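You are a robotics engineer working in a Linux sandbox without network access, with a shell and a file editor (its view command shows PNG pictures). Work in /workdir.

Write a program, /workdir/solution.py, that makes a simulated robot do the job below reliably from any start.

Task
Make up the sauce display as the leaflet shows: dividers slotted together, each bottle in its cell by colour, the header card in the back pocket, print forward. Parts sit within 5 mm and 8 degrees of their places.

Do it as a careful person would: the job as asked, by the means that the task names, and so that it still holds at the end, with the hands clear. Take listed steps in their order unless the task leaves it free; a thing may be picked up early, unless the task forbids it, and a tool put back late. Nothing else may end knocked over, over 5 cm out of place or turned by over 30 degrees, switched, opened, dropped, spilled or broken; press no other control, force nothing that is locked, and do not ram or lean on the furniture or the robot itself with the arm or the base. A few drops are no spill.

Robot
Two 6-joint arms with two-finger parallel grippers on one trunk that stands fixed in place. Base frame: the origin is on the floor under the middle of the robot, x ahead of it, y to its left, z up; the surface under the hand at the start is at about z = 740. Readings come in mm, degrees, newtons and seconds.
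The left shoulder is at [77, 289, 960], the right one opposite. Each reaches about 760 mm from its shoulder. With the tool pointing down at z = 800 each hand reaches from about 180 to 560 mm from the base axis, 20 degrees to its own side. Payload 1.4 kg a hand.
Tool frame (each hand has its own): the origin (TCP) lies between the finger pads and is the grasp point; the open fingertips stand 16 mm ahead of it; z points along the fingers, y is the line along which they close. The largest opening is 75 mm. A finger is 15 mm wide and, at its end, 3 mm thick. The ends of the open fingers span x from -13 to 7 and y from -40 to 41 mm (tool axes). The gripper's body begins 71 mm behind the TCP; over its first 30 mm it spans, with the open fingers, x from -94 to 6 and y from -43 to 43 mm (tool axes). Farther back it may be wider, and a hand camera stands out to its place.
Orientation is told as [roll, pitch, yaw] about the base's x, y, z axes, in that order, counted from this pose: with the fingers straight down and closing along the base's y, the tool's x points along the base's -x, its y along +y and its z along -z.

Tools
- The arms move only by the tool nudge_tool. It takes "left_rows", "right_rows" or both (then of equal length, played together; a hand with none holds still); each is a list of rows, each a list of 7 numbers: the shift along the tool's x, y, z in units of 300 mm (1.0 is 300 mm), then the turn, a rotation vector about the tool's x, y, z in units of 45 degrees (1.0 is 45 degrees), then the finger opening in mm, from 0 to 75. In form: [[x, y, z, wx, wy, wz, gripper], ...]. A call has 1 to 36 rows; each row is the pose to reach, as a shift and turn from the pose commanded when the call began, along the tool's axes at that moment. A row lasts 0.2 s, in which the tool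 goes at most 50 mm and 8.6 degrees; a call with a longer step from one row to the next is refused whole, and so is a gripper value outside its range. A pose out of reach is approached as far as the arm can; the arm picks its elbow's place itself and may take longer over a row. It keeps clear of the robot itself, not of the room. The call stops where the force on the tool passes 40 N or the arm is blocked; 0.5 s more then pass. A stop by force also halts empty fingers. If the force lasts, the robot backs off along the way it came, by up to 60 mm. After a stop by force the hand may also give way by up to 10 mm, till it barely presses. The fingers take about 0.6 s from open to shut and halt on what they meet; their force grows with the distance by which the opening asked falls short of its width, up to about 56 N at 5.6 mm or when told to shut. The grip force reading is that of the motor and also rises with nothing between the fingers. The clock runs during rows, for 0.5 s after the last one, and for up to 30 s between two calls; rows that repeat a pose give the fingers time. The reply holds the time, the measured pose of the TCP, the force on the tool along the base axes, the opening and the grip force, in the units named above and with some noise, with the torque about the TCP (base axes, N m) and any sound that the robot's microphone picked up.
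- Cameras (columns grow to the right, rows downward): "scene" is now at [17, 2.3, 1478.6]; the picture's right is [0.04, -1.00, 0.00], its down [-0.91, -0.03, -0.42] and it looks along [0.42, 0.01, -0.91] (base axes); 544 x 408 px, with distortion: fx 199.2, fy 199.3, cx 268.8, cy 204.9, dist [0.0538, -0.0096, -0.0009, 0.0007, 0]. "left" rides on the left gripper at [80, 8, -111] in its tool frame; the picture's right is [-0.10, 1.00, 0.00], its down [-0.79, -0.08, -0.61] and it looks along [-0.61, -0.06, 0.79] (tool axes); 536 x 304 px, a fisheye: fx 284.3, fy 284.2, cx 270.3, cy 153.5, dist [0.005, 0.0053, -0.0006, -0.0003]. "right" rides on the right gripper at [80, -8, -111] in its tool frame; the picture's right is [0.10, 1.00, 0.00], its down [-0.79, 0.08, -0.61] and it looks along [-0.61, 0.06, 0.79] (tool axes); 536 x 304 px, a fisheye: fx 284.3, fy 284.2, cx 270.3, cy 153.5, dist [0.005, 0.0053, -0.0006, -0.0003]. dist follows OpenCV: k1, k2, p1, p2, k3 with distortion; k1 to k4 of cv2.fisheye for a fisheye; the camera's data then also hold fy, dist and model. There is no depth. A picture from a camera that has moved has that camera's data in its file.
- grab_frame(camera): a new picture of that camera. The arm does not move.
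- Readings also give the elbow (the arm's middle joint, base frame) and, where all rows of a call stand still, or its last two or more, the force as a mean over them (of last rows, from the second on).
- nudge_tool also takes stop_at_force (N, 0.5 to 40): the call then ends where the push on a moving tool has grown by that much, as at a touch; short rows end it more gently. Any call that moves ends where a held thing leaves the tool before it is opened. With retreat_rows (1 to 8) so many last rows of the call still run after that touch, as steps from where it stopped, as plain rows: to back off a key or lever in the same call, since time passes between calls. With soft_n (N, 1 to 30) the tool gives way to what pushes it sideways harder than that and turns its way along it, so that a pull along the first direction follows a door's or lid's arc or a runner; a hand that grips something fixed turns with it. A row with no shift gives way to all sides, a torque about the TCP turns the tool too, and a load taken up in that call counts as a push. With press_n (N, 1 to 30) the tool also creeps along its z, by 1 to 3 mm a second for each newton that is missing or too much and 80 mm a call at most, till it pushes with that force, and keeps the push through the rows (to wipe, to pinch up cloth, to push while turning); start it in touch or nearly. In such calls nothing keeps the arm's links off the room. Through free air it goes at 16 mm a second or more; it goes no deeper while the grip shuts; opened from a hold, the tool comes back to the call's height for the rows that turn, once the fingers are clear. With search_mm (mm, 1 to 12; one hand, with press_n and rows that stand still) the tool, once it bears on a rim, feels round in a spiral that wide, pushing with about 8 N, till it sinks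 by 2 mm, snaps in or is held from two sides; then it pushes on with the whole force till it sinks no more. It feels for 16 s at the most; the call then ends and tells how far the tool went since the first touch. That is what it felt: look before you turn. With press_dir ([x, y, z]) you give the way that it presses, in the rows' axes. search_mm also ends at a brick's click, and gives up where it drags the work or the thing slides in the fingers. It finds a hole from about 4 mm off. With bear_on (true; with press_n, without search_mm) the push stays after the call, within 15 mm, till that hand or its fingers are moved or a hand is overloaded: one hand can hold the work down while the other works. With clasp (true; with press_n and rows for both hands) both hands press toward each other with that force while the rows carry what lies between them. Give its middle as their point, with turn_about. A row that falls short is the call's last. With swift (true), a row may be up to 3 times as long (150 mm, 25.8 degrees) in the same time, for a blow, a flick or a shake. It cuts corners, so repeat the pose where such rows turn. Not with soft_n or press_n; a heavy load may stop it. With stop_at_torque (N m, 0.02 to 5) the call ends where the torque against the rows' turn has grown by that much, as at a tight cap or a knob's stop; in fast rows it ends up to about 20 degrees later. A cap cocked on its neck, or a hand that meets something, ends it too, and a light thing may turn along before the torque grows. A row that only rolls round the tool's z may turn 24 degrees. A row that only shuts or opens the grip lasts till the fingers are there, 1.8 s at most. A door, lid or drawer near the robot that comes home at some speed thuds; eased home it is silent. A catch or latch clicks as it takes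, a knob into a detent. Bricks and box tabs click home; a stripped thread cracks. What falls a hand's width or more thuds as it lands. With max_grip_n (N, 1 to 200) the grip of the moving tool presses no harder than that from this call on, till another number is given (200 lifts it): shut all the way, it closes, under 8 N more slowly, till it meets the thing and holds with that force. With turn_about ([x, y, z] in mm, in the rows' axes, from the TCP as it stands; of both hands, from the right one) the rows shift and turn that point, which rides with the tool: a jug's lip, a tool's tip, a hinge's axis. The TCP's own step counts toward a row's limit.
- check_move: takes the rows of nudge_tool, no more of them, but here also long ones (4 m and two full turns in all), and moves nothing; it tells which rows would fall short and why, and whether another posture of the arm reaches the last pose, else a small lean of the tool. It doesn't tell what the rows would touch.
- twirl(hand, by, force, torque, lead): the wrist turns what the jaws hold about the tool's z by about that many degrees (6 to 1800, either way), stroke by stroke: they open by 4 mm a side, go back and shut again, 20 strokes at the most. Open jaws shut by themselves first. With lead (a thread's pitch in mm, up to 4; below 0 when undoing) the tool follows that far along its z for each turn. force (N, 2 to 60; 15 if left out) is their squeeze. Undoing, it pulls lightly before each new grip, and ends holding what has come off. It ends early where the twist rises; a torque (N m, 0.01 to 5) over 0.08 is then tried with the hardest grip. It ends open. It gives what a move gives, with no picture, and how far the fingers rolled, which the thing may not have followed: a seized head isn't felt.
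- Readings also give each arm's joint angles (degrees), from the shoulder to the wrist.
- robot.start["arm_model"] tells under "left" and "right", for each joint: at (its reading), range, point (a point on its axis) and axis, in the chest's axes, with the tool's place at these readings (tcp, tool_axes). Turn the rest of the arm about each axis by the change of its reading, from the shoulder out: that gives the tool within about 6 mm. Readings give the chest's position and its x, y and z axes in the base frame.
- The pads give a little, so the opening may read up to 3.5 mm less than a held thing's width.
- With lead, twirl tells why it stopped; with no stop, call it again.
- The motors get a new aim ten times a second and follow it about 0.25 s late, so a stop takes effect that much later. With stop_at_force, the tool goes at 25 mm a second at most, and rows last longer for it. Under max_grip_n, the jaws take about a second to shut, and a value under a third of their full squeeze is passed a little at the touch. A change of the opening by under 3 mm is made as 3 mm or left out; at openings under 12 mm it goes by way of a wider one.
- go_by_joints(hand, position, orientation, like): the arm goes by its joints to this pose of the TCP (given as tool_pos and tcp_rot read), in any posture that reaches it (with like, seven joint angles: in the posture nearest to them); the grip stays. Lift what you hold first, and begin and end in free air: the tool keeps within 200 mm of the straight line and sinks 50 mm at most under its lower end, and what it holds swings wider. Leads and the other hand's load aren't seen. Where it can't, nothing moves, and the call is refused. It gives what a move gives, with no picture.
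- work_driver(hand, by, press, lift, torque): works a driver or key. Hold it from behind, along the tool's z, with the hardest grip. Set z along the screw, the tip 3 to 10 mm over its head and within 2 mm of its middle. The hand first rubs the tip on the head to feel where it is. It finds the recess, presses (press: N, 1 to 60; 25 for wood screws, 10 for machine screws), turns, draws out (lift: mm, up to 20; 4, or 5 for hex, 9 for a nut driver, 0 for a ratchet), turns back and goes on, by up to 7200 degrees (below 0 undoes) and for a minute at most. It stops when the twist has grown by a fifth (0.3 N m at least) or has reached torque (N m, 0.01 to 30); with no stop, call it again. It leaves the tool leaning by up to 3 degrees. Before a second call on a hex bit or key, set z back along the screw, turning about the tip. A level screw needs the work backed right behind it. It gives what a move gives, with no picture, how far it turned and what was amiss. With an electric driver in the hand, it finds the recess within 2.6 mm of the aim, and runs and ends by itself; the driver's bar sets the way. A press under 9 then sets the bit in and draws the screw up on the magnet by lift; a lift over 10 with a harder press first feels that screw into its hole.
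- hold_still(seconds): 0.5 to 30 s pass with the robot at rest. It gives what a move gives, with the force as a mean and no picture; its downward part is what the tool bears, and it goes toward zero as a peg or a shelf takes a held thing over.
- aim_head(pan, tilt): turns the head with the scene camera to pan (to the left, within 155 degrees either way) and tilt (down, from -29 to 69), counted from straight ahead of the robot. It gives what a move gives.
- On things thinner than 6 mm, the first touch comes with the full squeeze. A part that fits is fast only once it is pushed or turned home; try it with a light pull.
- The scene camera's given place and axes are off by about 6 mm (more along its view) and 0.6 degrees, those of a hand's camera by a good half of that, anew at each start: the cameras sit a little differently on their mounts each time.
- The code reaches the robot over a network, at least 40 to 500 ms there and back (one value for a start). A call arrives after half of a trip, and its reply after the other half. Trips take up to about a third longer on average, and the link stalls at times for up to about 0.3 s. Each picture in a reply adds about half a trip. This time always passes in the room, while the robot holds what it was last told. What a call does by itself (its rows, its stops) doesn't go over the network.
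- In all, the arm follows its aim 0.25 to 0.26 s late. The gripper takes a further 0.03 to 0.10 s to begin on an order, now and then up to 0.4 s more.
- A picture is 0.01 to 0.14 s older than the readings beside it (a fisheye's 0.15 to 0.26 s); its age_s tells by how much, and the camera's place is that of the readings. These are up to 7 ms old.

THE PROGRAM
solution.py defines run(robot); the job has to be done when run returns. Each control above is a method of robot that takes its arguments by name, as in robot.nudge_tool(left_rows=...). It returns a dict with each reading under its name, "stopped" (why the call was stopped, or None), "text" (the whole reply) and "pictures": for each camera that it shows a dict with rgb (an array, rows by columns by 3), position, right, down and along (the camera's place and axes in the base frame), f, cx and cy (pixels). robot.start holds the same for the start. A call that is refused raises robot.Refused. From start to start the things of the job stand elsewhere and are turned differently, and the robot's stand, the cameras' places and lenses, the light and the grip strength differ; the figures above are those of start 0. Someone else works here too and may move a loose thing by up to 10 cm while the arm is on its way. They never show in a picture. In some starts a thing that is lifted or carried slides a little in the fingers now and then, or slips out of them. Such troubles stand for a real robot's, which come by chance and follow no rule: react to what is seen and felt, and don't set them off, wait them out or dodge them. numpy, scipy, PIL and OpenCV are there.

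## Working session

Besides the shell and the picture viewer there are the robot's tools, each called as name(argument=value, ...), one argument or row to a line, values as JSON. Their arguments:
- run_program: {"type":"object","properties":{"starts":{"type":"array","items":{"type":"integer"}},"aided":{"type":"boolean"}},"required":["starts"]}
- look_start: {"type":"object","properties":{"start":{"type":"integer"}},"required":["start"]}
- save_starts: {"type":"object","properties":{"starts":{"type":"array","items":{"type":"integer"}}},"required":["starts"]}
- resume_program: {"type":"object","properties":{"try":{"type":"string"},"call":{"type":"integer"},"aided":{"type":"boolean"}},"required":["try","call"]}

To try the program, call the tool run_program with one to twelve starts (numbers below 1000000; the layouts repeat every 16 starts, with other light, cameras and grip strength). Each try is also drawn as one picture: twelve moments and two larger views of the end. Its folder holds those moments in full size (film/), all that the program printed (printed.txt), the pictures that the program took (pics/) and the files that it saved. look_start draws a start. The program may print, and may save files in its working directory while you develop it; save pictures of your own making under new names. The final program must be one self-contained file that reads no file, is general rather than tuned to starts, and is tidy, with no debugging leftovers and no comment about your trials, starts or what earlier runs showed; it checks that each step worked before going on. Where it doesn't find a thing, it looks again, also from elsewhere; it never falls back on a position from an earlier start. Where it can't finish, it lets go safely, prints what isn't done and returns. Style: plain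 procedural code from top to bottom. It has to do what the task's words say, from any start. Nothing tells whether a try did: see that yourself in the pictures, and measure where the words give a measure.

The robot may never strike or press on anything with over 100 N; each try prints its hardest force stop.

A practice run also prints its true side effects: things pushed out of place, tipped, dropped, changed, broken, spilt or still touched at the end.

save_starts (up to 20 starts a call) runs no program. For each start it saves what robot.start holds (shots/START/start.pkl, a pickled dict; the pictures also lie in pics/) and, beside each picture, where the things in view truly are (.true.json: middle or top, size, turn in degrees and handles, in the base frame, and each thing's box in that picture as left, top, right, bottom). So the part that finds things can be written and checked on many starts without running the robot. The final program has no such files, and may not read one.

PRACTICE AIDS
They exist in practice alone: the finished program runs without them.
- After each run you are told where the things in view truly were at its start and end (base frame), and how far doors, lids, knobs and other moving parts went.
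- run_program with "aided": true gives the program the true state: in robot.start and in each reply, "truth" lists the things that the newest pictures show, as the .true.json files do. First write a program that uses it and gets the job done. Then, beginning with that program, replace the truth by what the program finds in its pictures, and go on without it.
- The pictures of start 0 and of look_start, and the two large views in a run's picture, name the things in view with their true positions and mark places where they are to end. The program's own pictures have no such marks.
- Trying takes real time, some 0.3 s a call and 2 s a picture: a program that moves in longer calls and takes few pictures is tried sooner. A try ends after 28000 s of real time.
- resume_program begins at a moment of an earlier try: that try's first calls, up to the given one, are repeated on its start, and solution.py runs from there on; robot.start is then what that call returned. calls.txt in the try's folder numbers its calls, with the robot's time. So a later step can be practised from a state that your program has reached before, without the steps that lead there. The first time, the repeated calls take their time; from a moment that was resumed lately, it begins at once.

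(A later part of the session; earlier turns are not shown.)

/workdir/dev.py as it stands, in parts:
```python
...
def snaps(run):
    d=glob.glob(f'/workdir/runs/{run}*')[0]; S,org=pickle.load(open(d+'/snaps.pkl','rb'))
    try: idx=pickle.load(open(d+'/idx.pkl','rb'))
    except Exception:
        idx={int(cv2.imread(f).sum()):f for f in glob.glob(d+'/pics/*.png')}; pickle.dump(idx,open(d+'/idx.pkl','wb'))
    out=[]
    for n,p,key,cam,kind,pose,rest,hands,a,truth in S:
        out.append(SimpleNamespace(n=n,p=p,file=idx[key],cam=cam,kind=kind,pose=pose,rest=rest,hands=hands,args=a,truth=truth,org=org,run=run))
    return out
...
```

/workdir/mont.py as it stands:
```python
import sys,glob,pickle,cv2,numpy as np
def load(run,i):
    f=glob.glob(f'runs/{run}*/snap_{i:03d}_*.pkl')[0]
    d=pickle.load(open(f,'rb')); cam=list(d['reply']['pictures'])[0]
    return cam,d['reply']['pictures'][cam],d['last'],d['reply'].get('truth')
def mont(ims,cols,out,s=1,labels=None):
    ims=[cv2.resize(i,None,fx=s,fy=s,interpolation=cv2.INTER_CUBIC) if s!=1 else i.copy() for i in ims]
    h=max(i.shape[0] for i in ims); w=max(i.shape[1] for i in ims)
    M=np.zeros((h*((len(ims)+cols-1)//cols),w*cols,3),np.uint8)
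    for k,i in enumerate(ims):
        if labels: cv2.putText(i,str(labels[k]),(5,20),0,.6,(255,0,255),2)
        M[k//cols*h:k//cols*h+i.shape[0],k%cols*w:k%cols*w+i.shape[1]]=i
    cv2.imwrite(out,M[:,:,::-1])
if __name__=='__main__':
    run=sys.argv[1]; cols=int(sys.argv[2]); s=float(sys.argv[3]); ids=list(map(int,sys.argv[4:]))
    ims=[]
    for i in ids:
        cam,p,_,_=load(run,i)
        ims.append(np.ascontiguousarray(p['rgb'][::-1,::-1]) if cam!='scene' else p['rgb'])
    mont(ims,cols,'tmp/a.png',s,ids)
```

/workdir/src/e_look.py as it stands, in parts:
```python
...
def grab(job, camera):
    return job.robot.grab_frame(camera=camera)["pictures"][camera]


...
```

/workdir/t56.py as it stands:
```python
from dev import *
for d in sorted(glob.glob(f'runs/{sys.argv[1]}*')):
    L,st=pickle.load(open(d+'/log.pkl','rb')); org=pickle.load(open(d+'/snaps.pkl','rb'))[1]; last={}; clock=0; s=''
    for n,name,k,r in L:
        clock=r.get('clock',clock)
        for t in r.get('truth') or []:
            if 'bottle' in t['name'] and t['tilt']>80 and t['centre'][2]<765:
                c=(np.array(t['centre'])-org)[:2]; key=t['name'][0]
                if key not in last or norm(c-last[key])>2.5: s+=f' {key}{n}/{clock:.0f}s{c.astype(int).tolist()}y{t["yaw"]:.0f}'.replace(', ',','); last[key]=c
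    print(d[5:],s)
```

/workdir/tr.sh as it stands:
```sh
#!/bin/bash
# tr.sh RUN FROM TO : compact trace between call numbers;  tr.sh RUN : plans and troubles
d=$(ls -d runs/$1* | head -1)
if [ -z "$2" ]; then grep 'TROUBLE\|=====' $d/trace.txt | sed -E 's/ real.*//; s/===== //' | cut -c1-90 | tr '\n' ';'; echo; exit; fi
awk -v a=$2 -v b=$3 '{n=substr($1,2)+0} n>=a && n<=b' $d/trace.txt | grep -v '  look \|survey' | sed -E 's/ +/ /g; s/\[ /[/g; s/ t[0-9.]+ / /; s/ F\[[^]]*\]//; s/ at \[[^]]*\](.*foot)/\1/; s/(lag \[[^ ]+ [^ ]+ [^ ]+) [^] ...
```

run_program(
  starts=[16,19,22,18,20,30],
  aided=true,
)

```text
start 16: the program ran to its end; ended at 1381 s after 765 calls; force stops 0; side effects: none; picture: runs/023_start16/film.png
truly, at the start (base frame, mm): long divider middle [335.0, 0.0, 780.0], turned -90.0 degrees; short divider middle [560.0, 250.0, 780.0], turned 0.0 degrees; short divider middle [560.0, 195.0, 780.0], turned 0.0 degrees; short divider middle [560.0, -195.0, 780.0], turned 0.0 degrees; short divider middle [560.0, -250.0, 780.0], turned 0.0 degrees; header card middle [590.0, 0.0, 838.0], turned -90.0 degrees; red sauce bottle middle [296.0, 321.0, 796.0], turned 138.0 degrees; red sauce bottle middle [453.0, 165.0, 796.0], turned -80.0 degrees; green sauce bottle middle [330.0, 227.0, 796.0], turned 64.0 degrees; green sauce bottle middle [504.0, 392.0, 796.0], turned -19.0 degrees; yellow sauce bottle middle [360.0, -342.0, 796.0], turned 110.0 degrees; yellow sauce bottle middle [468.0, 279.0, 796.0], turned -118.0 degrees; green sauce bottle middle [454.0, -191.0, 796.0], turned -95.0 degrees; green sauce bottle middle [568.0, -394.0, 796.0], turned -22.0 degrees; red sauce bottle middle [358.0, -215.0, 796.0],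 turned -60.0 degrees; red sauce bottle middle [444.0, -329.0, 796.0], turned 129.0 degrees
truly, at the end (base frame, mm): long divider middle [463.0, -1.0, 784.0], turned -90.0 degrees; short divider middle [464.0, 23.0, 784.0], turned 1.0 degrees; short divider middle [464.0, 70.0, 784.0], turned 0.0 degrees; short divider middle [464.0, -25.0, 784.0], turned 2.0 degrees; short divider middle [464.0, -72.0, 784.0], turned 0.0 degrees; header card middle [590.0, 0.0, 838.0], turned -90.0 degrees; red sauce bottle middle [296.0, 321.0, 796.0], turned 138.0 degrees; red sauce bottle middle [487.0, 93.0, 806.0], turned -103.0 degrees; green sauce bottle middle [441.0, 46.0, 806.0], turned 19.0 degrees; green sauce bottle middle [489.0, 45.0, 806.0], turned -78.0 degrees; yellow sauce bottle middle [441.0, 0.0, 806.0], turned 110.0 degrees; yellow sauce bottle middle [490.0, 1.0, 806.0], turned -159.0 degrees; green sauce bottle middle [492.0, -193.0, 768.0], turned -96.0 degrees; green sauce bottle middle [489.0, -46.0, 806.0], turned 53.0 degrees; red sauce bottle middle [358.0, -215.0, 796.0], turned -60.0 degrees; red sauce bottle middle [488.0, -94.0, 806.0], turned -156.0 degrees
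yellow: the part does not stand in its place
green: dev drop
red: dev drop
green: dev drop
green: the part is not where it was
green: the part is not where it was
green: the part is not where it was
green: the part is not where it was
green: the part is not where it was
Stopped: too many mishaps. Not in the tray: green, red, red, header card

start 19: the program ran to its end; ended at 1212 s after 745 calls; force stops 0; side effects: none; picture: runs/023_start19/film.png
truly, at the start (base frame, mm): long divider middle [385.0, 100.0, 780.0], turned -90.0 degrees; short divider middle [610.0, 350.0, 780.0], turned 0.0 degrees; short divider middle [610.0, 295.0, 780.0], turned 0.0 degrees; short divider middle [610.0, -95.0, 780.0], turned 0.0 degrees; short divider middle [610.0, -150.0, 780.0], turned 0.0 degrees; header card middle [640.0, 100.0, 838.0], turned -90.0 degrees; red sauce bottle middle [358.0, 383.0, 796.0], turned -121.0 degrees; red sauce bottle middle [487.0, 266.0, 796.0], turned -109.0 degrees; green sauce bottle middle [404.0, 256.0, 796.0], turned 77.0 degrees; green sauce bottle middle [459.0, 457.0, 796.0], turned -17.0 degrees; yellow sauce bottle middle [381.0, -260.0, 796.0], turned 24.0 degrees; yellow sauce bottle middle [501.0, 379.0, 796.0], turned -45.0 degrees; green sauce bottle middle [500.0, -79.0, 796.0], turned 88.0 degrees; green sauce bottle middle [479.0, -307.0, 796.0], turned 4.0 degrees; red sauce bottle middle [390.0, -120.0, 796.0], turned -98.0 degrees; red sauce bottle middle [534.0, -205.0, 796.0], turned -21.0 degrees
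truly, at the end (base frame, mm): long divider middle [515.0, 99.0, 784.0], turned -90.0 degrees; short divider middle [515.0, 122.0, 784.0], turned -1.0 degrees; short divider middle [515.0, 170.0, 784.0], turned 0.0 degrees; short divider middle [515.0, 28.0, 784.0], turned -1.0 degrees; short divider middle [515.0, 75.0, 784.0], turned 0.0 degrees; header card middle [566.0, 99.0, 842.0], turned -90.0 degrees; red sauce bottle middle [491.0, 194.0, 806.0], turned -136.0 degrees; red sauce bottle middle [540.0, 192.0, 806.0], turned -155.0 degrees; green sauce bottle middle [490.0, 146.0, 806.0], turned 62.0 degrees; green sauce bottle middle [539.0, 146.0, 806.0], turned -77.0 degrees; yellow sauce bottle middle [492.0, 99.0, 806.0], turned 69.0 degrees; yellow sauce bottle middle [539.0, 98.0, 806.0], turned -90.0 degrees; green sauce bottle middle [491.0, 51.0, 806.0], turned 73.0 degrees; green sauce bottle middle [539.0, 51.0, 806.0], turned 64.0 degrees; red sauce bottle middle [493.0, 6.0, 806.0], turned -113.0 degrees; red sauce bottle middle [537.0, 6.0, 806.0], turned 10.0 degrees

start 22: the program ran to its end; ended at 1704 s after 878 calls; force stops 0; side effects: none; picture: runs/023_start22/film.png
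truly, at the start (base frame, mm): long divider middle [435.0, 0.0, 780.0], turned -90.0 degrees; short divider middle [660.0, 250.0, 780.0], turned 0.0 degrees; short divider middle [660.0, 195.0, 780.0], turned 0.0 degrees; short divider middle [660.0, -195.0, 780.0], turned 0.0 degrees; short divider middle [660.0, -250.0, 780.0], turned 0.0 degrees; header card middle [690.0, 0.0, 838.0], turned -90.0 degrees; red sauce bottle middle [394.0, 303.0, 796.0], turned 53.0 degrees; red sauce bottle middle [533.0, 164.0, 796.0], turned -80.0 degrees; green sauce bottle middle [467.0, 169.0, 796.0], turned -64.0 degrees; green sauce bottle middle [534.0, 402.0, 796.0], turned -70.0 degrees; yellow sauce bottle middle [393.0, -307.0, 796.0], turned 13.0 degrees; yellow sauce bottle middle [523.0, 241.0, 796.0], turned -94.0 degrees; green sauce bottle middle [530.0, -181.0, 796.0], turned -136.0 degrees; green sauce bottle middle [522.0, -366.0, 796.0], turned -136.0 degrees; red sauce bottle middle [418.0, -226.0, 796.0], turned -121.0 degrees; red sauce bottle middle [517.0, -302.0, 796.0], turned 90.0 degrees
truly, at the end (base frame, mm): long divider middle [565.0, -1.0, 784.0], turned -90.0 degrees; short divider middle [565.0, 22.0, 784.0], turned -1.0 degrees; short divider middle [566.0, 70.0, 784.0], turned 0.0 degrees; short divider middle [565.0, -25.0, 784.0], turned 0.0 degrees; short divider middle [565.0, -72.0, 784.0], turned 0.0 degrees; header card middle [617.0, 1.0, 842.0], turned -90.0 degrees; red sauce bottle middle [589.0, 94.0, 806.0], turned -51.0 degrees; red sauce bottle middle [541.0, 93.0, 806.0], turned -65.0 degrees; green sauce bottle middle [540.0, 46.0, 806.0], turned -109.0 degrees; green sauce bottle middle [591.0, 46.0, 806.0],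 turned -85.0 degrees; yellow sauce bottle middle [543.0, 1.0, 806.0], turned -16.0 degrees; yellow sauce bottle middle [588.0, -1.0, 806.0], turned -53.0 degrees; green sauce bottle middle [543.0, -47.0, 806.0], turned -128.0 degrees; green sauce bottle middle [590.0, -50.0, 806.0], turned -122.0 degrees; red sauce bottle middle [542.0, -94.0, 806.0], turned -90.0 degrees; red sauce bottle middle [589.0, -94.0, 806.0], turned 122.0 degrees
green: a move ended early: stopped in row 6 (right hand): the held thing left the tool; the commanded pose is now the measured one

start 18: the program ran to its end; ended at 1620 s after 929 calls; force stops 0; side effects: none; picture: runs/023_start18/film.png
truly, at the start (base frame, mm): long divider middle [385.0, 50.0, 780.0], turned -90.0 degrees; short divider middle [610.0, 300.0, 780.0], turned 0.0 degrees; short divider middle [610.0, 245.0, 780.0], turned 0.0 degrees; short divider middle [610.0, -145.0, 780.0], turned 0.0 degrees; short divider middle [610.0, -200.0, 780.0], turned 0.0 degrees; header card middle [640.0, 50.0, 838.0], turned -90.0 degrees; red sauce bottle middle [383.0, 371.0, 796.0], turned -83.0 degrees; red sauce bottle middle [468.0, 256.0, 796.0], turned 14.0 degrees; green sauce bottle middle [360.0, 282.0, 796.0], turned -66.0 degrees; green sauce bottle middle [577.0, 353.0, 796.0], turned 152.0 degrees; yellow sauce bottle middle [365.0, -228.0, 796.0], turned -146.0 degrees; yellow sauce bottle middle [479.0, 370.0, 796.0], turned -160.0 degrees; green sauce bottle middle [466.0, -124.0, 796.0], turned -155.0 degrees; green sauce bottle middle [521.0, -388.0, 796.0], turned -145.0 degrees; red sauce bottle middle [475.0, -205.0, 796.0], turned -94.0 degrees; red sauce bottle middle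 [450.0, -297.0, 796.0], turned 116.0 degrees
truly, at the end (base frame, mm): long divider middle [515.0, 49.0, 784.0], turned -90.0 degrees; short divider middle [515.0, 72.0, 784.0], turned -2.0 degrees; short divider middle [515.0, 119.0, 784.0], turned 0.0 degrees; short divider middle [515.0, -22.0, 784.0], turned 2.0 degrees; short divider middle [515.0, 25.0, 784.0], turned 0.0 degrees; header card middle [566.0, 48.0, 842.0], turned -90.0 degrees; red sauce bottle middle [491.0, 144.0, 806.0], turned -98.0 degrees; red sauce bottle middle [539.0, 142.0, 806.0], turned -90.0 degrees; green sauce bottle middle [490.0, 97.0, 806.0], turned -66.0 degrees; green sauce bottle middle [537.0, 97.0, 806.0], turned 46.0 degrees; yellow sauce bottle middle [493.0, 51.0, 806.0], turned -176.0 degrees; yellow sauce bottle middle [539.0, 48.0, 806.0], turned -161.0 degrees; green sauce bottle middle [492.0, 2.0, 806.0], turned 115.0 degrees; green sauce bottle middle [539.0, 3.0, 806.0], turned -100.0 degrees; red sauce bottle middle [538.0, -45.0, 806.0], turned -49.0 degrees; red sauce bottle middle [491.0, -45.0, 806.0], turned 148.0 degrees
green: a move ended early: stopped in row 5 (right hand): the held thing left the tool; the commanded pose is now the measured one
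red: dev drop
red: dev drop

start 20: the program ran to its end; ended at 2368 s after 1266 calls; force stops 0; side effects: none; picture: runs/023_start20/film.png
truly, at the start (base frame, mm): long divider middle [335.0, 150.0, 780.0], turned -90.0 degrees; short divider middle [560.0, 400.0, 780.0], turned 0.0 degrees; short divider middle [560.0, 345.0, 780.0], turned 0.0 degrees; short divider middle [560.0, -45.0, 780.0], turned 0.0 degrees; short divider middle [560.0, -100.0, 780.0], turned 0.0 degrees; header card middle [590.0, 150.0, 838.0], turned -90.0 degrees; red sauce bottle middle [390.0, 418.0, 796.0], turned -93.0 degrees; red sauce bottle middle [439.0, 335.0, 796.0], turned -42.0 degrees; green sauce bottle middle [329.0, 366.0, 796.0], turned -92.0 degrees; green sauce bottle middle [397.0, 529.0, 796.0], turned -42.0 degrees; yellow sauce bottle middle [365.0, -102.0, 796.0], turned -44.0 degrees; yellow sauce bottle middle [562.0, 467.0, 796.0], turned -84.0 degrees; green sauce bottle middle [449.0, -19.0, 796.0], turned -61.0 degrees; green sauce bottle middle [551.0, -208.0, 796.0], turned 156.0 degrees; red sauce bottle middle [350.0, -26.0, 796.0], turned 40.0 degrees; red sauce bottle middle [477.0, -173.0, 796.0], turned -80.0 degrees
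truly, at the end (base frame, mm): long divider middle [466.0, 151.0, 784.0], turned -90.0 degrees; short divider middle [466.0, 175.0, 784.0], turned -3.0 degrees; short divider middle [466.0, 223.0, 784.0], turned 0.0 degrees; short divider middle [465.0, 80.0, 784.0], turned 1.0 degrees; short divider middle [466.0, 127.0, 784.0], turned 2.0 degrees; header card middle [516.0, 149.0, 842.0], turned -90.0 degrees; red sauce bottle middle [488.0, 245.0, 806.0], turned 117.0 degrees; red sauce bottle middle [441.0, 54.0, 806.0], turned -169.0 degrees; green sauce bottle middle [441.0, 198.0, 806.0], turned -122.0 degrees; green sauce bottle middle [488.0, 196.0, 806.0], turned -147.0 degrees; yellow sauce bottle middle [441.0, 152.0, 806.0], turned -104.0 degrees; yellow sauce bottle middle [490.0, 151.0, 806.0], turned -114.0 degrees; green sauce bottle middle [488.0, 105.0, 806.0], turned -61.0 degrees; green sauce bottle middle [440.0, 102.0, 806.0], turned -169.0 degrees; red sauce bottle middle [443.0, 244.0, 806.0], turned 85.0 degrees; red sauce bottle middle [489.0, 58.0, 806.0], turned -50.0 degrees
short divider: the part does not go in
green: dev drop
red: dev drop
red: dev drop
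red: the part is not where it was

start 30: the program ran to its end; ended at 1777 s after 949 calls; force stops 0; side effects: none; picture: runs/023_start30/film.png
truly, at the start (base frame, mm): long divider middle [435.0, -50.0, 780.0], turned -90.0 degrees; short divider middle [660.0, 200.0, 780.0], turned 0.0 degrees; short divider middle [660.0, 145.0, 780.0], turned 0.0 degrees; short divider middle [660.0, -245.0, 780.0], turned 0.0 degrees; short divider middle [660.0, -300.0, 780.0], turned 0.0 degrees; header card middle [690.0, -50.0, 838.0], turned -90.0 degrees; red sauce bottle middle [429.0, 293.0, 796.0], turned 71.0 degrees; red sauce bottle middle [520.0, 144.0, 796.0], turned -109.0 degrees; green sauce bottle middle [420.0, 175.0, 796.0], turned -178.0 degrees; green sauce bottle middle [502.0, 337.0, 796.0], turned -56.0 degrees; yellow sauce bottle middle [389.0, -361.0, 796.0], turned 92.0 degrees; yellow sauce bottle middle [696.0, 275.0, 796.0], turned 74.0 degrees; green sauce bottle middle [528.0, -246.0, 796.0], turned 159.0 degrees; green sauce bottle middle [540.0, -408.0, 796.0], turned -94.0 degrees; red sauce bottle middle [410.0, -224.0, 796.0], turned -112.0 degrees; red sauce bottle middle [531.0, -326.0, 796.0], turned 102.0 degrees
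truly, at the end (base frame, mm): long divider middle [564.0, -50.0, 784.0], turned -90.0 degrees; short divider middle [565.0, 21.0, 784.0], turned -2.0 degrees; short divider middle [565.0, -27.0, 784.0], turned 2.0 degrees; short divider middle [564.0, -74.0, 784.0], turned 0.0 degrees; short divider middle [564.0, -121.0, 784.0], turned 0.0 degrees; header card middle [614.0, -49.0, 842.0], turned -90.0 degrees; red sauce bottle middle [540.0, 45.0, 806.0], turned 86.0 degrees; red sauce bottle middle [590.0, 43.0, 806.0], turned -178.0 degrees; green sauce bottle middle [590.0, -2.0, 806.0], turned 107.0 degrees; green sauce bottle middle [541.0, -98.0, 806.0], turned 24.0 degrees; yellow sauce bottle middle [590.0, -48.0, 806.0], turned 167.0 degrees; yellow sauce bottle middle [541.0, -52.0, 806.0], turned 72.0 degrees; green sauce bottle middle [541.0, -5.0, 806.0], turned -156.0 degrees; green sauce bottle middle [590.0, -96.0, 806.0], turned -48.0 degrees; red sauce bottle middle [588.0, -144.0, 806.0], turned -97.0 degrees; red sauce bottle middle [541.0, -145.0, 806.0], turned 117.0 degrees
yellow: dev drop
red: a move ended early: stopped in row 5 (left hand): the held thing left the tool; the commanded pose is now the measured one
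yellow: dev drop
green: dev drop
green: no clear way for the left arm
```

```bash
cd /workdir; for s in 16 18 20 22 30; do echo == $s; grep -h "sought\|TROUBLE\|plan fallen" runs/023_start$s/trace.txt | sed -E 's/ +/ /g; s/hold \[[^]]*\]//; s/angle 0 skew 0//; s/a move ended early: stopped//; s/; the commanded.*//' | cut -c1-140 | head -18; done; python3 fin.py 023
```

```text
== 16
[303] TROUBLE the part does not stand in its place
[356] TROUBLE dev drop
[368] sought green green [ 40.2 354.3 55.9] [0. 0. 1.] est-true [ 0.2 -0.7 -0.1] tilt 0 yaw -18.0
[472] TROUBLE dev drop
[482] sought red red [ 15.5 172.5 56. ] [-0. 0. 1.] est-true [-0.5 0.5 0. ] tilt 0 yaw -87.0
[666] TROUBLE dev drop
[676] sought green fallen green [ 33.3 -185.1 20.6] [1. 0.1 0. ] est-true [ 6.3 7.9 -7.4] tilt 81 yaw -96.0
[679] plan fallen green right cost 3.14  tilt 90  part [ -22.6 -188.3 20.6] seat [ -72.5 -375. 20.5]
[682] TROUBLE the part is not where it was
[692] sought green fallen green [ 37.6 -184.9 20.6] [1. 0.1 0. ] est-true [10.6 8.1 -7.4] tilt 81 yaw -96.0
[695] plan fallen green right cost 2.93  tilt 100  part [ -18.3 -188. 20.6] seat [ -22.5 -375. 20.5]
[698] TROUBLE the part is not where it was
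[708] sought green fallen green [ 37.6 -184.8 20.6] [1. 0.1 0. ] est-true [10.6 8.2 -7.4] tilt 81 yaw -96.0
[711] plan fallen green right cost 2.92  tilt 90  part [ -18.3 -187.9 20.6] seat [ -72.5 -375. 20.5]
[716] TROUBLE the part is not where it was
[736] sought green fallen green [ 36.3 -185.2 20.6] [1. 0. 0.] est-true [ 9.3 7.8 -7.4] tilt 81 yaw -96.0
[739] plan fallen green right cost 2.95  tilt 100  part [ -19.7 -187.1 20.6] seat [ -22.5 -375. 20.5]
[742] TROUBLE the part is not where it was
== 18
[402] TROUBLE  in row 5 (right hand): the held thing left the tool
[414] sought green green [ 0.2 -433.6 55.9] [ 0. -0. 1.] est-true [ 1.2 1.4 -0.1] tilt 0 yaw -145.0
[474] TROUBLE dev drop
[484] sought red red [-67.6 232. 56. ] [0. 0. 1.] est-true [ 0.4 0. -0. ] tilt 0 yaw 15.0
[545] TROUBLE dev drop
[555] sought red fallen red [ -41.2 -366.3 20.4] [ 0.7 -0.7 0. ] est-true [1.8 0.7 0.4] tilt 90 yaw 47.0
[762] plan fallen red right cost 2.67  tilt 90  part [ -81.9 -327.9 20.3] seat [ -72.5 -375. 20.5]
[791] plan fallen red right cost 1.46  tilt 50  part [ -70.2 -375.6 19.3] seat [ -10. -440. 0.]
== 20
[267] TROUBLE the part does not go in
[685] TROUBLE dev drop
[695] sought green fallen green [ 107. -385. 20.4] [ 0.6 -0.8 0. ] est-true [1. 0. 0.4] tilt 90 yaw -141.0
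[756] TROUBLE dev drop
[766] sought red red [-49.1 206.8 56. ] [0. 0. 1.] est-true [-0.1 -0.2 -0. ] tilt 0 yaw -42.0
[936] plan fallen green right cost 3.07  tilt 110  part [ 72.5 -340.9 20.4] seat [ -35. -440. 20.5]
[967] plan fallen green right cost 2.03  tilt 50  part [ -34. -440.7 22. ] seat [-110. -380. 0.]
[1056] TROUBLE dev drop
[1066] sought red fallen red [-26.7 233.5 20.4] [0.6 0.8 0. ] est-true [0.3 0.5 0.4] tilt 90 yaw -39.0
[1110] plan fallen red left cost 2.60  tilt 90  part [-62.2 190.2 20.4] seat [-45. 402.5 20.5]
[1113] TROUBLE the part is not where it was
[1123] sought red fallen red [-98.9 245.8 20.4] [0.3 1. 0. ] est-true [0.1 1.8 0.4] tilt 90 yaw -17.0
[1126] plan fallen red left cost 1.80  tilt 60  part [-114.4 192. 20.4] seat [-110. 440. 0.]
== 22
[386] TROUBLE  in row 6 (right hand): the held thing left the tool
[421] sought green fallen green [-102.3 -240.9 20.5] [-0.4 -0.9 -0. ] est-true [-1.3 -0.9 0.5] tilt 90 yaw -21.0
[660] plan fallen green right cost 1.51  tilt 40  part [ -80.8 -189.2 20.5] seat [-110. -440. 0.]
== 30
[304] TROUBLE dev drop
[314] sought yellow yellow [144.5 362.3 56. ] [0. 0. 1.] est-true [ 0.5 0.3 -0. ] tilt 0 yaw 74.0
[452] TROUBLE  in row 5 (left hand): the held thing left the tool
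[462] sought red red [ 34.2 436.9 55.9] [-0. -0. 1.] est-true [ 1.2 -1.1 -0.1] tilt 0 yaw -118.0
[562] TROUBLE dev drop
[572] sought yellow yellow [153.7 400.3 55.9] [-0. 0. 1.] est-true [ 1.7 0.3 -0.1] tilt 0 yaw 72.0
[633] TROUBLE dev drop
[643] sought green fallen green [-164.4 407.9 20.5] [-1. 0.1 0. ] est-true [-0.4 0.9 0.5] tilt 90 yaw -94.0
[689] plan fallen green left cost 2.51  tilt 40  part [-108.5 404.4 20.5] seat [-10. 440. 0.]
[732] TROUBLE no clear way for the left arm
[754] sought green green [ -9.8 437.6 55.9] [-0. -0. 1.] est-true [ 1.2 -0.4 -0.1] tilt 0 yaw 70.0
023_start16 boards 73.6 yaw 2 tilt 0 bottles 2.8 2.5 1.4 1.5 1.4 45.5 1.6 0.6 47.4 46.4
023_start18 boards 2.2 yaw 2 tilt 0 bottles 2.9 2.1 2.0 0.5 1.0 1.1 1.6 1.7 0.7 0.6
023_start19 boards 1.8 yaw 1 tilt 1 bottles 3.1 1.5 2.0 1.6 2.2 1.1 2.1 1.1 1.7 1.7
023_start20 boards 2.0 yaw 3 tilt 0 bottles 1.0 1.8 1.4 2.7 2.9 1.7 0.8 2.1 1.7 1.2
023_start22 boards 1.8 yaw 1 tilt 0 bottles 0.9 2.5 1.4 2.7 0.9 2.0 2.1 1.7 1.5 1.0
023_start30 boards 2.7 yaw 2 tilt 1 bottles 2.1 1.1 2.2 1.7 1.4 1.6 2.5 2.1 0.8 0.6
```

```bash
cd /workdir; W=150 ./tr.sh 023_start16 285 312 | cut -c1-150; echo; W=150 ./tr.sh 023_start30 708 756 | grep -v TRUTH | tail -32; python3 t56.py 023_start20 | cut -c1-600
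```

```text
[285] L n3 lag [2.8 -2.9 2.8] gap 24.0 foot [24.7 -0.8 73.4]
[286] L n3 lag [2.4 -3.5 3.7] gap 24.0 foot [24.2 -0. 67.1]
[287] L n3 lag [2.3 -3.5 4.4] gap 24.0 foot [24. -0.9 60.9]
[288] L n3 lag [2. -3.3 3.1] gap 24.0 foot [24.5 -1.3 56.7]
[289] L n3 lag [2.7 -3.5 3.1] gap 24.0 foot [23.3 -0.8 51.2]
[290] L n3 lag [2.5 -3.4 2.4] gap 24.0 foot [24.4 -1.2 46.4]
[291] L n3 lag [2.5 -3.2 2.7] gap 24.0 foot [23.7 -0.9 40.6]
[292] L n4 lag [2.7 -2.9 2.3] gap 24.0 foot [23.5 -0.8 32. ]
[293] L n4 lag [2.4 -2.2 2.] gap 24.0 foot [23.8 -0.9 23.3]
[294] L n4 lag [3.5 -1.8 2.7] gap 24.0 foot [22.8 -0.8 13.6]
[295] L n3 lag [1.7 -1.1 -2.1] gap 24.0 foot [26.6 -1.8 12.8]
[296] L n3 lag [0.3 -0.2 -7.] gap 24.0 foot [28.7 -3.2 12.8]
[297] L n3 lag [-0.8 0.5 -11.6] gap 24.0 foot [30.5 -4.4 12.5]
[297] -- let_go
[298] L n2 at [29.1 -3.5 118.2] lag [-0.4 0.9 -12.6] gap 40.0 
[299] L n7 at [28.1 -3.2 157.4] lag [1. -0.7 5.7] gap 40.0 
[301] part yellow L103/0.71 R80/0.71 foot [27.9 -4.1 11.5] up [-2.1 1.4] yaw 60 e [0.8 0.3 1.5] tilt 0 yaw -114.0
[301] -- look_round
[302] R n5 at [27.7 -162.4 185. ] lag [1.4 1. -0.4] gap 75.0 
[303] part yellow R88/0.72 foot [26.8 -3.7 11.9] up [-1.4 0.3] yaw 60 e [0.4 -0.3 1.9] tilt 0 yaw -114.0
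[303] TROUBLE the part does not stand in its place
[306] TRUTH l[0,-2,44]y-90 s[0,22,44]y0 s[0,70,44]y0 s[0,-26,44]y0 s[0,-73,44]y0 h[125,0,98]y-90 r[-169,321,56] r[-12,165,56] g[-135,227,56] g[39,392,
[307] L n2 at [27.6 -3.8 157.5] lag [0.9 -0.7 5.4] gap 55.0 
[308] L n5 at [27. -4.8 192.9] lag [0.9 0.7 4.6] gap 55.0 
[309] R n2 at [27.9 -162.5 185.7] lag [1.3 0.9 -0.5] gap 75.0 
[310] R n6 at [27.2 -162.2 219.6] lag [0.8 -0.1 5.7] gap 75.0 
[311] L n32 at [-262.1 526.4 280.5] lag [-0.3 -1.5 0.2] gap 55.0 
[312] R n23 at [-260. -521.3 276.9] lag [-1.5 1.4 0.8] gap 75.0 

[726] L n3 at [-24.4 437.5 112.4] lag [3.7 -0.6 1.2] gap 61.9 
[727] L n3 at [-15.5 437.9 109.6] lag [2.6 -0.4 0.2] gap 61.9 
[728] L n3 at [-11.8 438.4 103.8] lag [2.6 -0.8 1.4] gap 61.9 
[729] L n2 at [-10.3 438.3 104.5] lag [1.1 -0.7 0.7] gap 24.1 
[730] L n5 at [-14. 437.4 121.1] lag [6.8 1. 13.3] gap 24.1 
[732] part green L55/0.75 R125/0.70 foot [-20.2 436. 16.5] up [2.1 0.7] yaw 90 e [-0.1 -0.3 0.4] tilt 2 yaw 71.0
[732] -- set_in
[732] TROUBLE no clear way for the left arm
[736] L n2 lag [6.6 1.1 12.9] gap 24.1 foot [-20. 435.9 16.9]
[737] R n2 at [-26.4 -206.5 188.2] lag [3.4 2.3 -1.7] gap 75.0 
[738] R n6 at [-29.1 -207.2 221.9] lag [2.5 0.8 6.4] gap 75.0 
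[738] -- put_back
[738] -- set_in
[739] L n4 lag [6.2 0.9 13.6] gap 24.1 foot [-21.9 435.8 25.7]
[739] -- lower
[741] part green L55/0.71 R123/0.64 L56/0.84 R123/0.65 foot [-21.7 435.6 25.5] up [2. 0.8] yaw 90 e [-0.7 0.4 0.5] tilt 2 yaw 70.0
[742] L n4 lag [4.6 0.4 7.1] gap 24.1 foot [-9.2 438.4 23.1]
[744] part green L55/0.73 R121/0.52 L55/0.73 R122/0.52 L55/0.76 R122/0.50 L62/0.52 R132/0.51 L68/0.35 R143/0.38 L72/0.35 R155/0.35 foot [-8.9 438.4 23
[745] L n4 lag [5.2 -0.4 6.2] gap 24.1 foot [-11.9 438.9 15.1]
[746] L n4 lag [7.2 0.3 6.3] gap 24.1 foot [-14.4 437.3 6.1]
[747] L n3 lag [6. 0.7 6.9] gap 24.1 foot [-10.5 437.5 0. ]
[747] -- let_go
[748] L n2 at [-6.7 438. 105.8] lag [4.2 0.4 5.4] gap 40.0 
[749] L n6 at [-9. 437.2 145.5] lag [2.2 0.9 5.2] gap 40.0 
[750] L n18 at [-368.2 582.2 278.6] lag [-0.3 -0.3 2.6] gap 40.0 
[751] R n21 at [-363.2 -476.6 282.9] lag [0.1 -1.4 -2.] gap 75.0 
[752] -- look_round
[753] L n16 at [-25.8 561.5 161.4] lag [2. -0.6 -1.8] gap 75.0 
[754] part green L134/0.81 foot [-9.7 437.7 -0.1] up [-0.1 -0.1] yaw 90 e [1.2 -0.4 -0.1] tilt 0 yaw 70.0
[754] sought green green [-9.8 437.6 55.9] [-0. -0. 1.] e [1.2 -0.4 -0.1] tilt 0 yaw 70.0
[755] L n16 at [-366.5 583.3 280.5] lag [-2.1 -1.4 0.7] gap 75.0 
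[756] R n3 at [-363.5 -476.6 282.9] lag [0.4 -1.5 -2.] gap 75.0 
023_start20  g683/1144s[106,-385]y-141 g959/1710s[-91,-441]y84 r1054/1920s[-25,235]y-39 r1055/1922s[-27,233]y-39 r1111/2058s[-99,244]y-17
```

```bash
cd /workdir; grep -h "=====\|plan \|TROUBLE\|show_load" runs/023_start20/trace.txt | sed -E 's/ +/ /g; s/hold \[[^]]*\]//; s/skew 0//; s/ real.*//' | cut -c1-120 | head -24;  W=130 ./tr.sh 023_start20 140 175
```

```text
[29] ===== ck 1 long divider
[32] plan long divider left cost 1.29  tilt 15 angle 180  part [-130. 0. 6.] seat [0. 0. 9.5]
[67] ===== ck 2 short divider
[67] plan short divider right cost 1.48  tilt 28 angle 180  part [ 95. -195. 6.] seat [ 0. -71.6 9.5]
[79] -- show_load
[105] -- show_load
[132] -- show_load
[174] -- show_load
[198] -- show_load
[222] -- show_load
[240] -- show_load
[267] TROUBLE the part does not go in
[302] plan short divider right cost 1.55  tilt 28 angle 0  part [ 94.9 -195. 5.8] seat [ 0. -68.7 9.5]
[313] -- show_load
[337] -- show_load
[357] -- show_load
[377] -- show_load
[414] ===== ck 3 short divider
[419] plan short divider left cost 1.43  tilt 28 angle 180  part [ 95. 195. 6.] seat [ 0. 73.8 9.5]
[462] ===== ck 4 short divider
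[466] plan yellow right cost 0.42  tilt 25 angle 90  part [-100.1 -252. 0. ] seat [-160. -440. 0.]
[494] plan short divider right cost 2.08  tilt 34 angle 180  part [ 95. -250. 6.] seat [ 0. -21. 9.5]
[538] ===== ck 5 short divider
[542] plan short divider left cost 2.05  tilt 16 angle 180  part [ 95. 250. 6.] seat [ 0. 26.4 9.5]
[140] R n5 lag [2.1 0.5 -1.7] gap 2.3 foot [-2.1 -72.2 105.6]
[140] -- lower
[142] part  NO R4/1.00 L0/0.00 foot [-2.9 -71.7 105.7] up [0. 0.2] yaw 15 e [-0.9 0.4 -0.3] tilt 0 yaw 15.0
[143] R n3 lag [0.9 -1.1 -0.2] gap 2.3 foot [3.2 -71. 98.8]
[144] R n3 lag [0.1 -0.8 -1.3] gap 2.3 foot [2.5 -72.9 94.3]
[145] R n3 lag [0.3 0.1 -1.2] gap 2.3 foot [1.3 -73.7 88.6]
[147] part  NO R6/0.67 L0/0.00 R6/0.67 L0/0.00 R4/0.75 L0/0.00 foot [1.3 -73.5 88.6] up [0.2 0.1] yaw 15 e [-0.5 0.5 -0.4] tilt 0 
[148] R n3 lag [-0. -0. -2.4] gap 2.3 foot [2.5 -72.7 84.4]
[149] R n3 lag [-0.6 -0.1 -3.1] gap 2.3 foot [2.8 -72.7 79.8]
[150] R n3 lag [0. -0.2 -4.] gap 2.3 foot [1.2 -72.6 75.2]
[151] R n3 lag [-0.5 -1.6 -5.6] gap 2.3 foot [2.3 -71. 71.2]
[152] R n3 lag [-0.3 -3. -4.9] gap 2.3 foot [1.5 -71.3 65. ]
[153] R n3 lag [-0.2 -3.8 -5.4] gap 2.3 foot [1.7 -71.9 60. ]
[154] R n3 lag [-0.1 -4.5 -10.3] gap 2.3 foot [1.7 -71.8 59.4]
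[155] R n8 lag [2.9 -3.3 39.7] gap 2.3 foot [-3.6 -69.4 77.2]
[155] -- lower
[157] part  NO R6/0.33 L0/0.00 R6/0.33 L0/0.00 R2/1.00 L0/0.00 foot [-5. -68.5 75.3] up [3. 1.] yaw 15 e [-1.2 1.1 -0.8] tilt 3 ya
[158] R n3 lag [5.3 -5.1 33.4] gap 2.6 foot [-3.7 -68.3 77.1]
[160] part  NO R4/0.50 L0/0.00 R3/0.67 L0/0.00 foot [-4.7 -67.8 75.9] up [0.1 -0.7] yaw 15 e [-0.6 0.8 -1.1] tilt 1 yaw 14.0
[161] R n3 lag [5.6 -4.9 28.1] gap 2.3 foot [-4.5 -68. 76. ]
[162] R n3 lag [3.9 -4.4 24.] gap 2.3 foot [-2.3 -68.5 75.1]
[163] R n3 lag [3.8 -4.1 19.3] gap 2.3 foot [-1.5 -68.5 75.2]
[164] R n3 lag [2.9 -4.2 15.1] gap 2.3 foot [-0.2 -68.4 74.9]
[165] R n3 lag [2.4 -3.8 11.4] gap 2.3 foot [0.9 -68.6 74.4]
[166] R n3 lag [2. -3.6 8.] gap 2.3 foot [1.7 -68.6 73.8]
[167] R n3 lag [1.5 -3.8 5.2] gap 2.3 foot [2.5 -68.2 72.7]
[168] R n3 lag [1.6 -3.6 2.6] gap 2.3 foot [2.6 -68.3 71.5]
[169] R n3 lag [1.1 -3.4 -0.4] gap 2.3 foot [3.3 -68.3 70.7]
[170] R n3 lag [0.6 -3.7 -2.4] gap 2.3 foot [3.9 -67.9 69.1]
[171] R n3 lag [0.5 -3.6 -4.9] gap 2.3 foot [4.2 -68. 68. ]
[172] R n3 lag [0.2 -3.3 -6.9] gap 2.3 foot [4.7 -68.2 66.6]
[173] R n3 lag [-0.2 -3.5 -9.1] gap 2.3 foot [5.3 -68. 65.3]
[174] R n8 lag [-1.2 -4.3 -4.] gap 2.3 foot [7.3 -61.6 123.2]
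[174] -- show_load
[175] R n5 lag [-1. -0.3 3.9] gap 2.3 foot [-25.9 -98.5 150. ]
```

```bash
cd /workdir; W=175 ./tr.sh 023_start20 56 135 | sed -E 's/gap 2.[0-9] //; s/ +/ /g'
```

```text
[56] L n3 lag [-1.2 -0.7 -3.2] foot [-18.3 -0.1 54.6]
[57] L n3 lag [-1.1 -0.7 -2.5] foot [-18.4 -0.1 50.8]
[58] L n4 lag [0.2 -0.2 -0.6] foot [-16.6 -0.3 42.9]
[59] L n5 lag [0.9 0.5 -1.3] foot [-10.2 -0.6 33.5]
[60] L n4 lag [0.4 -0.2 -1.7] foot [-3.9 -0. 24.1]
[61] L n3 lag [2.3 0.1 -0.6] foot [-4.5 -0.2 19.4]
[62] L n3 lag [1. 0.2 -3.] foot [-3.2 -0.3 15.3]
[63] L n3 lag [-0.7 0. -4.7] foot [-1.2 -0.2 10.6]
[65] part L10/0.70 R122/0.89 foot [-1.5 -0.4 10.4] up [-0.1 -0.7] yaw -90 e [0.4 1.1 -0.6] tilt 1 yaw -90.0
[67] part L10/0.60 R122/0.89 foot [-1.5 -0.5 10.4] up [-0.1 -0.7] yaw -90 e [0.4 1.1 -0.6] tilt 1 yaw -90.0
[67] ===== ck 2 real 120s
[67] plan right cost 1.48 hold [0. -30. 59.] tilt 28 angle 180 skew 0 part [95. -195. 6.] seat [0. -71.6 9.5]
[67] -- take
[68] R n8 at [-5.9 -221.9 190.4] lag [0.5 0.8 -1.7] gap 30.2 
[69] R n5 at [34.8 -195.1 120.8] lag [1.5 0. -2.9] gap 30.2 
[70] part R76/0.88 foot [94.5 -195.1 6. ] up [-0. 0.2] yaw 180 e [-0.5 0. 0. ] tilt 0 yaw 0.0
[71] R n4 at [47.4 -193.4 94.3] lag [2.4 -1.3 -2.4] gap 30.2 
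[72] part R89/0.85 foot [94.2 -195.6 6.1] up [-0. 0.7] yaw 180 e [-0.8 -0.2 0.1] tilt 0 yaw 0.0
[73] R n4 at [58. -195.1 76.9] lag [2.1 -1.2 -2.2] gap 30.2 
[74] R n3 at [62.2 -194.4 70.6] lag [1.2 -1.8 -2.4] gap 30.2 
[75] R n3 at [64.7 -195.6 65.1] lag [0.7 -1.1 -2.5] gap 30.2 
[76] R n2 at [65.7 -194.7 65.3] lag [-0.3 -2. -2.7] 
[77] R n6 at [67.4 -194. 96.4] lag [1.7 -0.6 5.6] 
[79] part R27/0.67 L6/1.00 foot [95.3 -194.4 37. ] up [0.7 0.8] yaw -0 e [-0.3 0.1 0. ] tilt 1 yaw 0.0
[79] -- set_in
[79] -- show_load
[80] R n7 lag [-0.9 -0.7 2.8] foot [54.1 -218.7 154.4]
[81] R n12 lag [-0.4 -0.6 0.9] foot [-156.2 -83.3 156.5]
[82] R n7 lag [0.2 -0.6 -4.7] foot [-134.6 -39.7 42. ]
[84] part R20/1.00 L36/0.92 foot [-135.4 -39.5 40. ] up [0.5 -0.2] yaw -0 e [-0.1 0.4 -0. ] tilt 0 yaw 0.0
[85] R n7 lag [-0.3 0.3 4.9] foot [-157.1 -83.2 156. ]
[86] R n7 lag [2.4 0.8 -1.4] foot [-36.1 -108.6 176.1]
[87] R n5 lag [2.5 0.7 -2.1] foot [-1.9 -72.7 106.4]
[87] -- lower
[89] part NO R4/0.75 L0/0.00 foot [-3.1 -72.1 106.7] up [-0.1 0.2] yaw 15 e [-0.1 -0. -0.3] tilt 0 yaw 15.0
[90] R n3 lag [2.5 0.3 -2.9] foot [0.2 -71.5 102. ]
[91] R n3 lag [0.5 -0.7 -3.2] foot [1.9 -70. 96.8]
[92] R n3 lag [0.2 -0.6 -1.7] foot [0.3 -71.6 89.8]
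[94] part NO R5/0.60 L0/0.00 R6/0.67 L0/0.00 R4/1.00 L0/0.00 foot [0.6 -72. 89.3] up [0.1 -0. ] yaw 15 e [-0.4 -0. -0.7] tilt 0 yaw 15.0
[95] R n3 lag [0.2 0. -1.9] foot [-0.1 -72.2 83.8]
[96] R n3 lag [-0.3 0.4 -3.5] foot [0.6 -72.2 80. ]
[97] R n3 lag [-0.9 0.5 -4.7] foot [0.9 -71.7 75.9]
[98] R n3 lag [-1. -0.1 -5.1] foot [-0. -70.9 70.7]
[99] R n3 lag [-1.4 -1.3 -5.7] foot [0.7 -70.2 66. ]
[100] R n3 lag [-0.5 -1.6 -3.] foot [-0.8 -71.2 57.9]
[101] R n3 lag [0.3 -1.2 -3.8] foot [-1. -72. 53.2]
[102] R n4 lag [0.1 -1.5 -3.6] foot [0.1 -70.9 47.5]
[103] R n4 lag [-0.1 -1.4 -4.2] foot [0.1 -71.5 42.6]
[104] R n4 lag [-0.3 -1.1 -10.7] foot [0.6 -71.9 42.1]
[105] R n10 lag [0.5 -0. 1.6] foot [0.5 -70.7 116.7]
[105] -- show_load
[106] R n6 lag [-1.6 -0.4 4.2] foot [-31.2 -107.3 183. ]
[107] R n7 lag [-0.3 1. 2.1] foot [-156.7 -84.4 155.8]
[108] R n7 lag [-0. -1.4 -3.4] foot [-134.8 -38.5 40.9]
[110] part R19/0.89 L36/0.92 foot [-134.9 -38.8 40.1] up [-0. -0.1] yaw -0 e [-0.9 0.1 0.1] tilt 1 yaw 0.0
[111] R n7 lag [-0.5 0.3 4.2] foot [-156.3 -82.4 156.7]
[112] R n7 lag [2.3 1. -0.7] foot [-36.4 -108.4 175.1]
[113] R n5 lag [1.7 0.8 -2.6] foot [-1.7 -72.4 106.5]
[113] -- lower
[115] part NO R3/0.67 L0/0.00 foot [-2.8 -71.9 106.7] up [0.2 -0. ] yaw 15 e [-0.7 0.1 -0.3] tilt 0 yaw 15.0
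[116] R n3 lag [1.4 -0.6 -3.7] foot [0.5 -70.1 102.3]
[117] R n3 lag [1.1 -0.1 -0.] foot [0.5 -72.2 93.2]
[118] R n3 lag [0.6 0.1 -3.] foot [0.7 -71.7 90.8]
[120] part NO R3/1.00 L0/0.00 foot [0.5 -71.7 90.5] up [-0.2 0.1] yaw 15 e [-0.6 0.4 -0.5] tilt 1 yaw 15.0
[121] R n3 lag [0.3 -0.4 -4.7] foot [0.5 -71.1 86.7]
[122] R n3 lag [0.2 -1. -5.] foot [0.2 -71.1 81.5]
[123] R n3 lag [0.2 -0.5 -3.9] foot [0.2 -72.3 74.9]
[124] R n3 lag [0.5 -0.8 -3.4] foot [-0.5 -71. 68.9]
[125] R n3 lag [1.1 -0.7 -5.2] foot [-0.8 -71.5 65.1]
[126] R n3 lag [1.1 -0.8 -3.8] foot [-0.3 -71.6 58.1]
[127] R n3 lag [0.8 -0.8 -2.2] foot [0.5 -71.3 51. ]
[128] R n3 lag [0.5 -1.1 -1.1] foot [0.4 -71.2 51.4]
[129] R n4 lag [0.5 -1.6 -2.3] foot [-0.1 -70.7 47.1]
[130] R n4 lag [0.9 -1.7 -3.2] foot [-0.2 -71.5 42.5]
[131] R n4 lag [0. -1.3 -9.3] foot [0.8 -71.8 41.7]
[132] R n10 lag [0.2 -0.3 -1.4] foot [1. -70.2 119.7]
[132] -- show_load
[133] R n6 lag [-1.9 -0.9 2.4] foot [-30.3 -106. 187.8]
[134] R n7 lag [-0.5 0.3 1.8] foot [-156.6 -83.6 156.1]
[135] R n7 lag [0.6 -1.2 -3.4] foot [-135.5 -38.4 40.9]
```

```bash
cd /workdir; cat > t57.py <<'E'
from dev import *
d=glob.glob(f'runs/{sys.argv[1]}*')[0]; a,b=map(int,sys.argv[2:4])
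L,st=pickle.load(open(d+'/log.pkl','rb')); org=pickle.load(open(d+'/snaps.pkl','rb'))[1]; last=''
for n,name,k,r in L:
    if a<=n<=b and r.get('truth'):
        s=' '.join(f"{t['name'][0]}{(np.array(t['centre'])-org).astype(int).tolist()}t{t['tilt']}y{t['yaw']:.0f}".replace(' ','') for t in r['truth'] if t['name']=='long divider' or (t['name']=='short divider' and abs(t['centre'][1]-org[1])<120 and abs(t['centre'][0]-org[0])<40 and t['centre'][2]<900))
        if s!=last and name=='grab_frame': print(n,s,end=' | '); last=s
E
python3 t57.py 023_start20 60 414; echo; W=175 ./tr.sh 023_start20 316 414 | sed -E 's/gap 2.[0-9] //; s/ +/ /g' | awk '/show_load/{skip=1} /-- lower/{skip=0} !skip' | awk '{ if (match($0,/foot \[[^]]*\]/)) {split(substr($0,RSTART+6,RLENGTH-7),f," "); if (f[3]+0>66) next}; print}' | cut -c1-110
```

```text
64 l[-2,-2,45]t1y-90 | 70 l[-2,-2,45]t0y-90 | 83 l[-2,-2,44]t0y-90 | 88 l[-2,-2,44]t0y-90 s[-3,-72,141]t0y15 | 93 l[-2,-2,44]t0y-90 s[1,-72,124]t0y15 | 109 l[-2,-2,44]t0y-90 | 114 l[-2,-2,44]t0y-90 s[-2,-72,141]t0y15 | 119 l[-2,-2,44]t0y-90 s[1,-72,125]t1y15 | 136 l[-2,-2,44]t0y-90 | 141 l[-2,-2,44]t0y-90 s[-2,-72,140]t0y15 | 146 l[-2,-2,44]t0y-90 s[2,-74,123]t0y15 | 156 l[-8,0,56]t3y-90 s[-2,-69,110]t3y14 | 159 l[-8,0,56]t3y-90 s[-4,-69,111]t1y14 | 178 l[-2,1,54]t3y-90 | 183 l[-2,1,53]t3y-90 s[-3,-71,142]t1y15 | 188 l[-2,1,53]t3y-90 s[3,-70,125]t1y15 | 201 l[-1,0,52]t3y-90 | 205 l[-2,0,51]t3y-90 s[-3,-71,141]t0y15 | 209 l[-2,0,51]t3y-90 s[-2,-72,125]t0y15 | 226 l[0,1,49]t2y-90 | 231 l[0,1,49]t2y-90 s[-3,-71,142]t1y15 | 236 l[0,1,49]t2y-90 s[4,-72,126]t0y15 | 244 l[0,1,48]t2y-90 | 249 l[0,1,48]t2y-90 s[-3,-72,141]t1y15 | 254 l[0,1,48]t2y-90 s[-2,-71,126]t0y15 | 255 l[0,1,48]t2y-90 s[-2,-71,125]t0y15 | 268 l[-1,1,48]t2y-91 s[0,-73,149]t0y6 | 275 l[0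,1,48]t2y-91 | 304 l[0,0,48]t2y-91 | 322 l[0,0,48]t2y-91 s[-3,-69,140]t0y15 | 327 l[0,0,48]t2y-91 s[0,-69,119]t0y15 | 340 l[-2,0,53]t3y-90 | 345 l[-2,0,52]t3y-90 s[-3,-68,140]t0y15 | 350 l[-2,0,52]t3y-90 s[0,-69,118]t0y15 | 360 l[-2,0,52]t3y-90 | 365 l[-2,0,51]t3y-90 s[-2,-68,140]t1y15 | 369 l[-2,0,51]t3y-90 s[1,-70,125]t0y15 | 380 l[0,0,51]t3y-90 | 385 l[0,0,50]t3y-90 s[0,-66,141]t1y15 | 390 l[0,0,50]t3y-90 s[-2,-68,126]t0y15 | 407 l[0,1,46]t1y-90 s[1,-69,46]t1y0 | 413 l[0,1,44]t0y-90 s[0,-70,44]t0y0 | 
[316] R n7 lag [0.2 -0.5 -3.2] foot [-135.8 -39.4 39.8]
[318] part R19/0.95 L35/0.94 foot [-135.1 -39.5 39.5] up [0.3 -0.2] yaw -0 e [0.1 0.4 -0.5] tilt 0 yaw 0.0
[321] -- lower
[333] R n3 lag [0.3 0.9 -4.2] foot [0.9 -69.2 64. ]
[334] R n3 lag [0.5 1. -2.3] foot [-0.3 -69. 56.5]
[335] R n3 lag [0.4 0.9 -4.] foot [0.1 -68.9 54.1]
[336] R n3 lag [-0.2 0.8 -7.9] foot [0.5 -67.6 52.7]
[344] -- lower
[364] -- lower
[384] -- lower
[397] R n3 lag [-1.4 -0.2 -4.] foot [-2.1 -67.5 62.3]
[398] R n3 lag [-1.1 -0.3 -4.4] foot [-2. -67.7 57.2]
[399] R n3 lag [-1.4 -0.3 -4.5] foot [-1.5 -67.8 52.6]
[400] R n4 lag [-1.2 0.6 -1.8] foot [-2.3 -68. 44.3]
[401] R n5 lag [-1.1 0.9 -1.3] foot [-1.8 -68.1 34.9]
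[402] R n4 lag [-0.4 0.7 -4.1] foot [-2.1 -68.7 28.5]
[403] R n4 lag [-1.7 -0.1 -9.1] foot [0.1 -68. 24.6]
[404] R n4 lag [-1.5 -0.1 -8.6] foot [0.2 -68.3 15.2]
[405] R n3 lag [-1.9 0.1 -10.] foot [0.6 -68.5 11.2]
[406] R n3 lag [-2.5 0.8 -12.7] foot [1.3 -69.1 10.8]
[408] part NO R1/1.00 L0/0.00 foot [1.3 -69.5 10.7] up [-0.2 -0.6] yaw 0 e [0.2 -0.8 -1.3] tilt 1 yaw 0.0
[408] -- let_go
[409] R n2 at [-28.4 -68.5 70.6] lag [-2.5 -1. -12.2] gap 18.3 
[410] R n7 at [-27.8 -69.1 110.9] lag [-0.6 1.4 4.7] gap 18.3 
[410] -- let_go
[411] L n2 at [0.1 96.1 67.8] lag [-1.7 -2.1 -3.2] gap 18.3 
[412] L n7 at [-2. 96.7 108.2] lag [1.8 -0.6 4.6] gap 18.3 
[414] part R39/0.90 L5/0.80 foot [1.2 -69.5 10.7] up [-0.1 -0.6] yaw -0 e [1.2 0.1 0.7] tilt 0 yaw 0.0
[414] ===== ck 3 real 1157s
```

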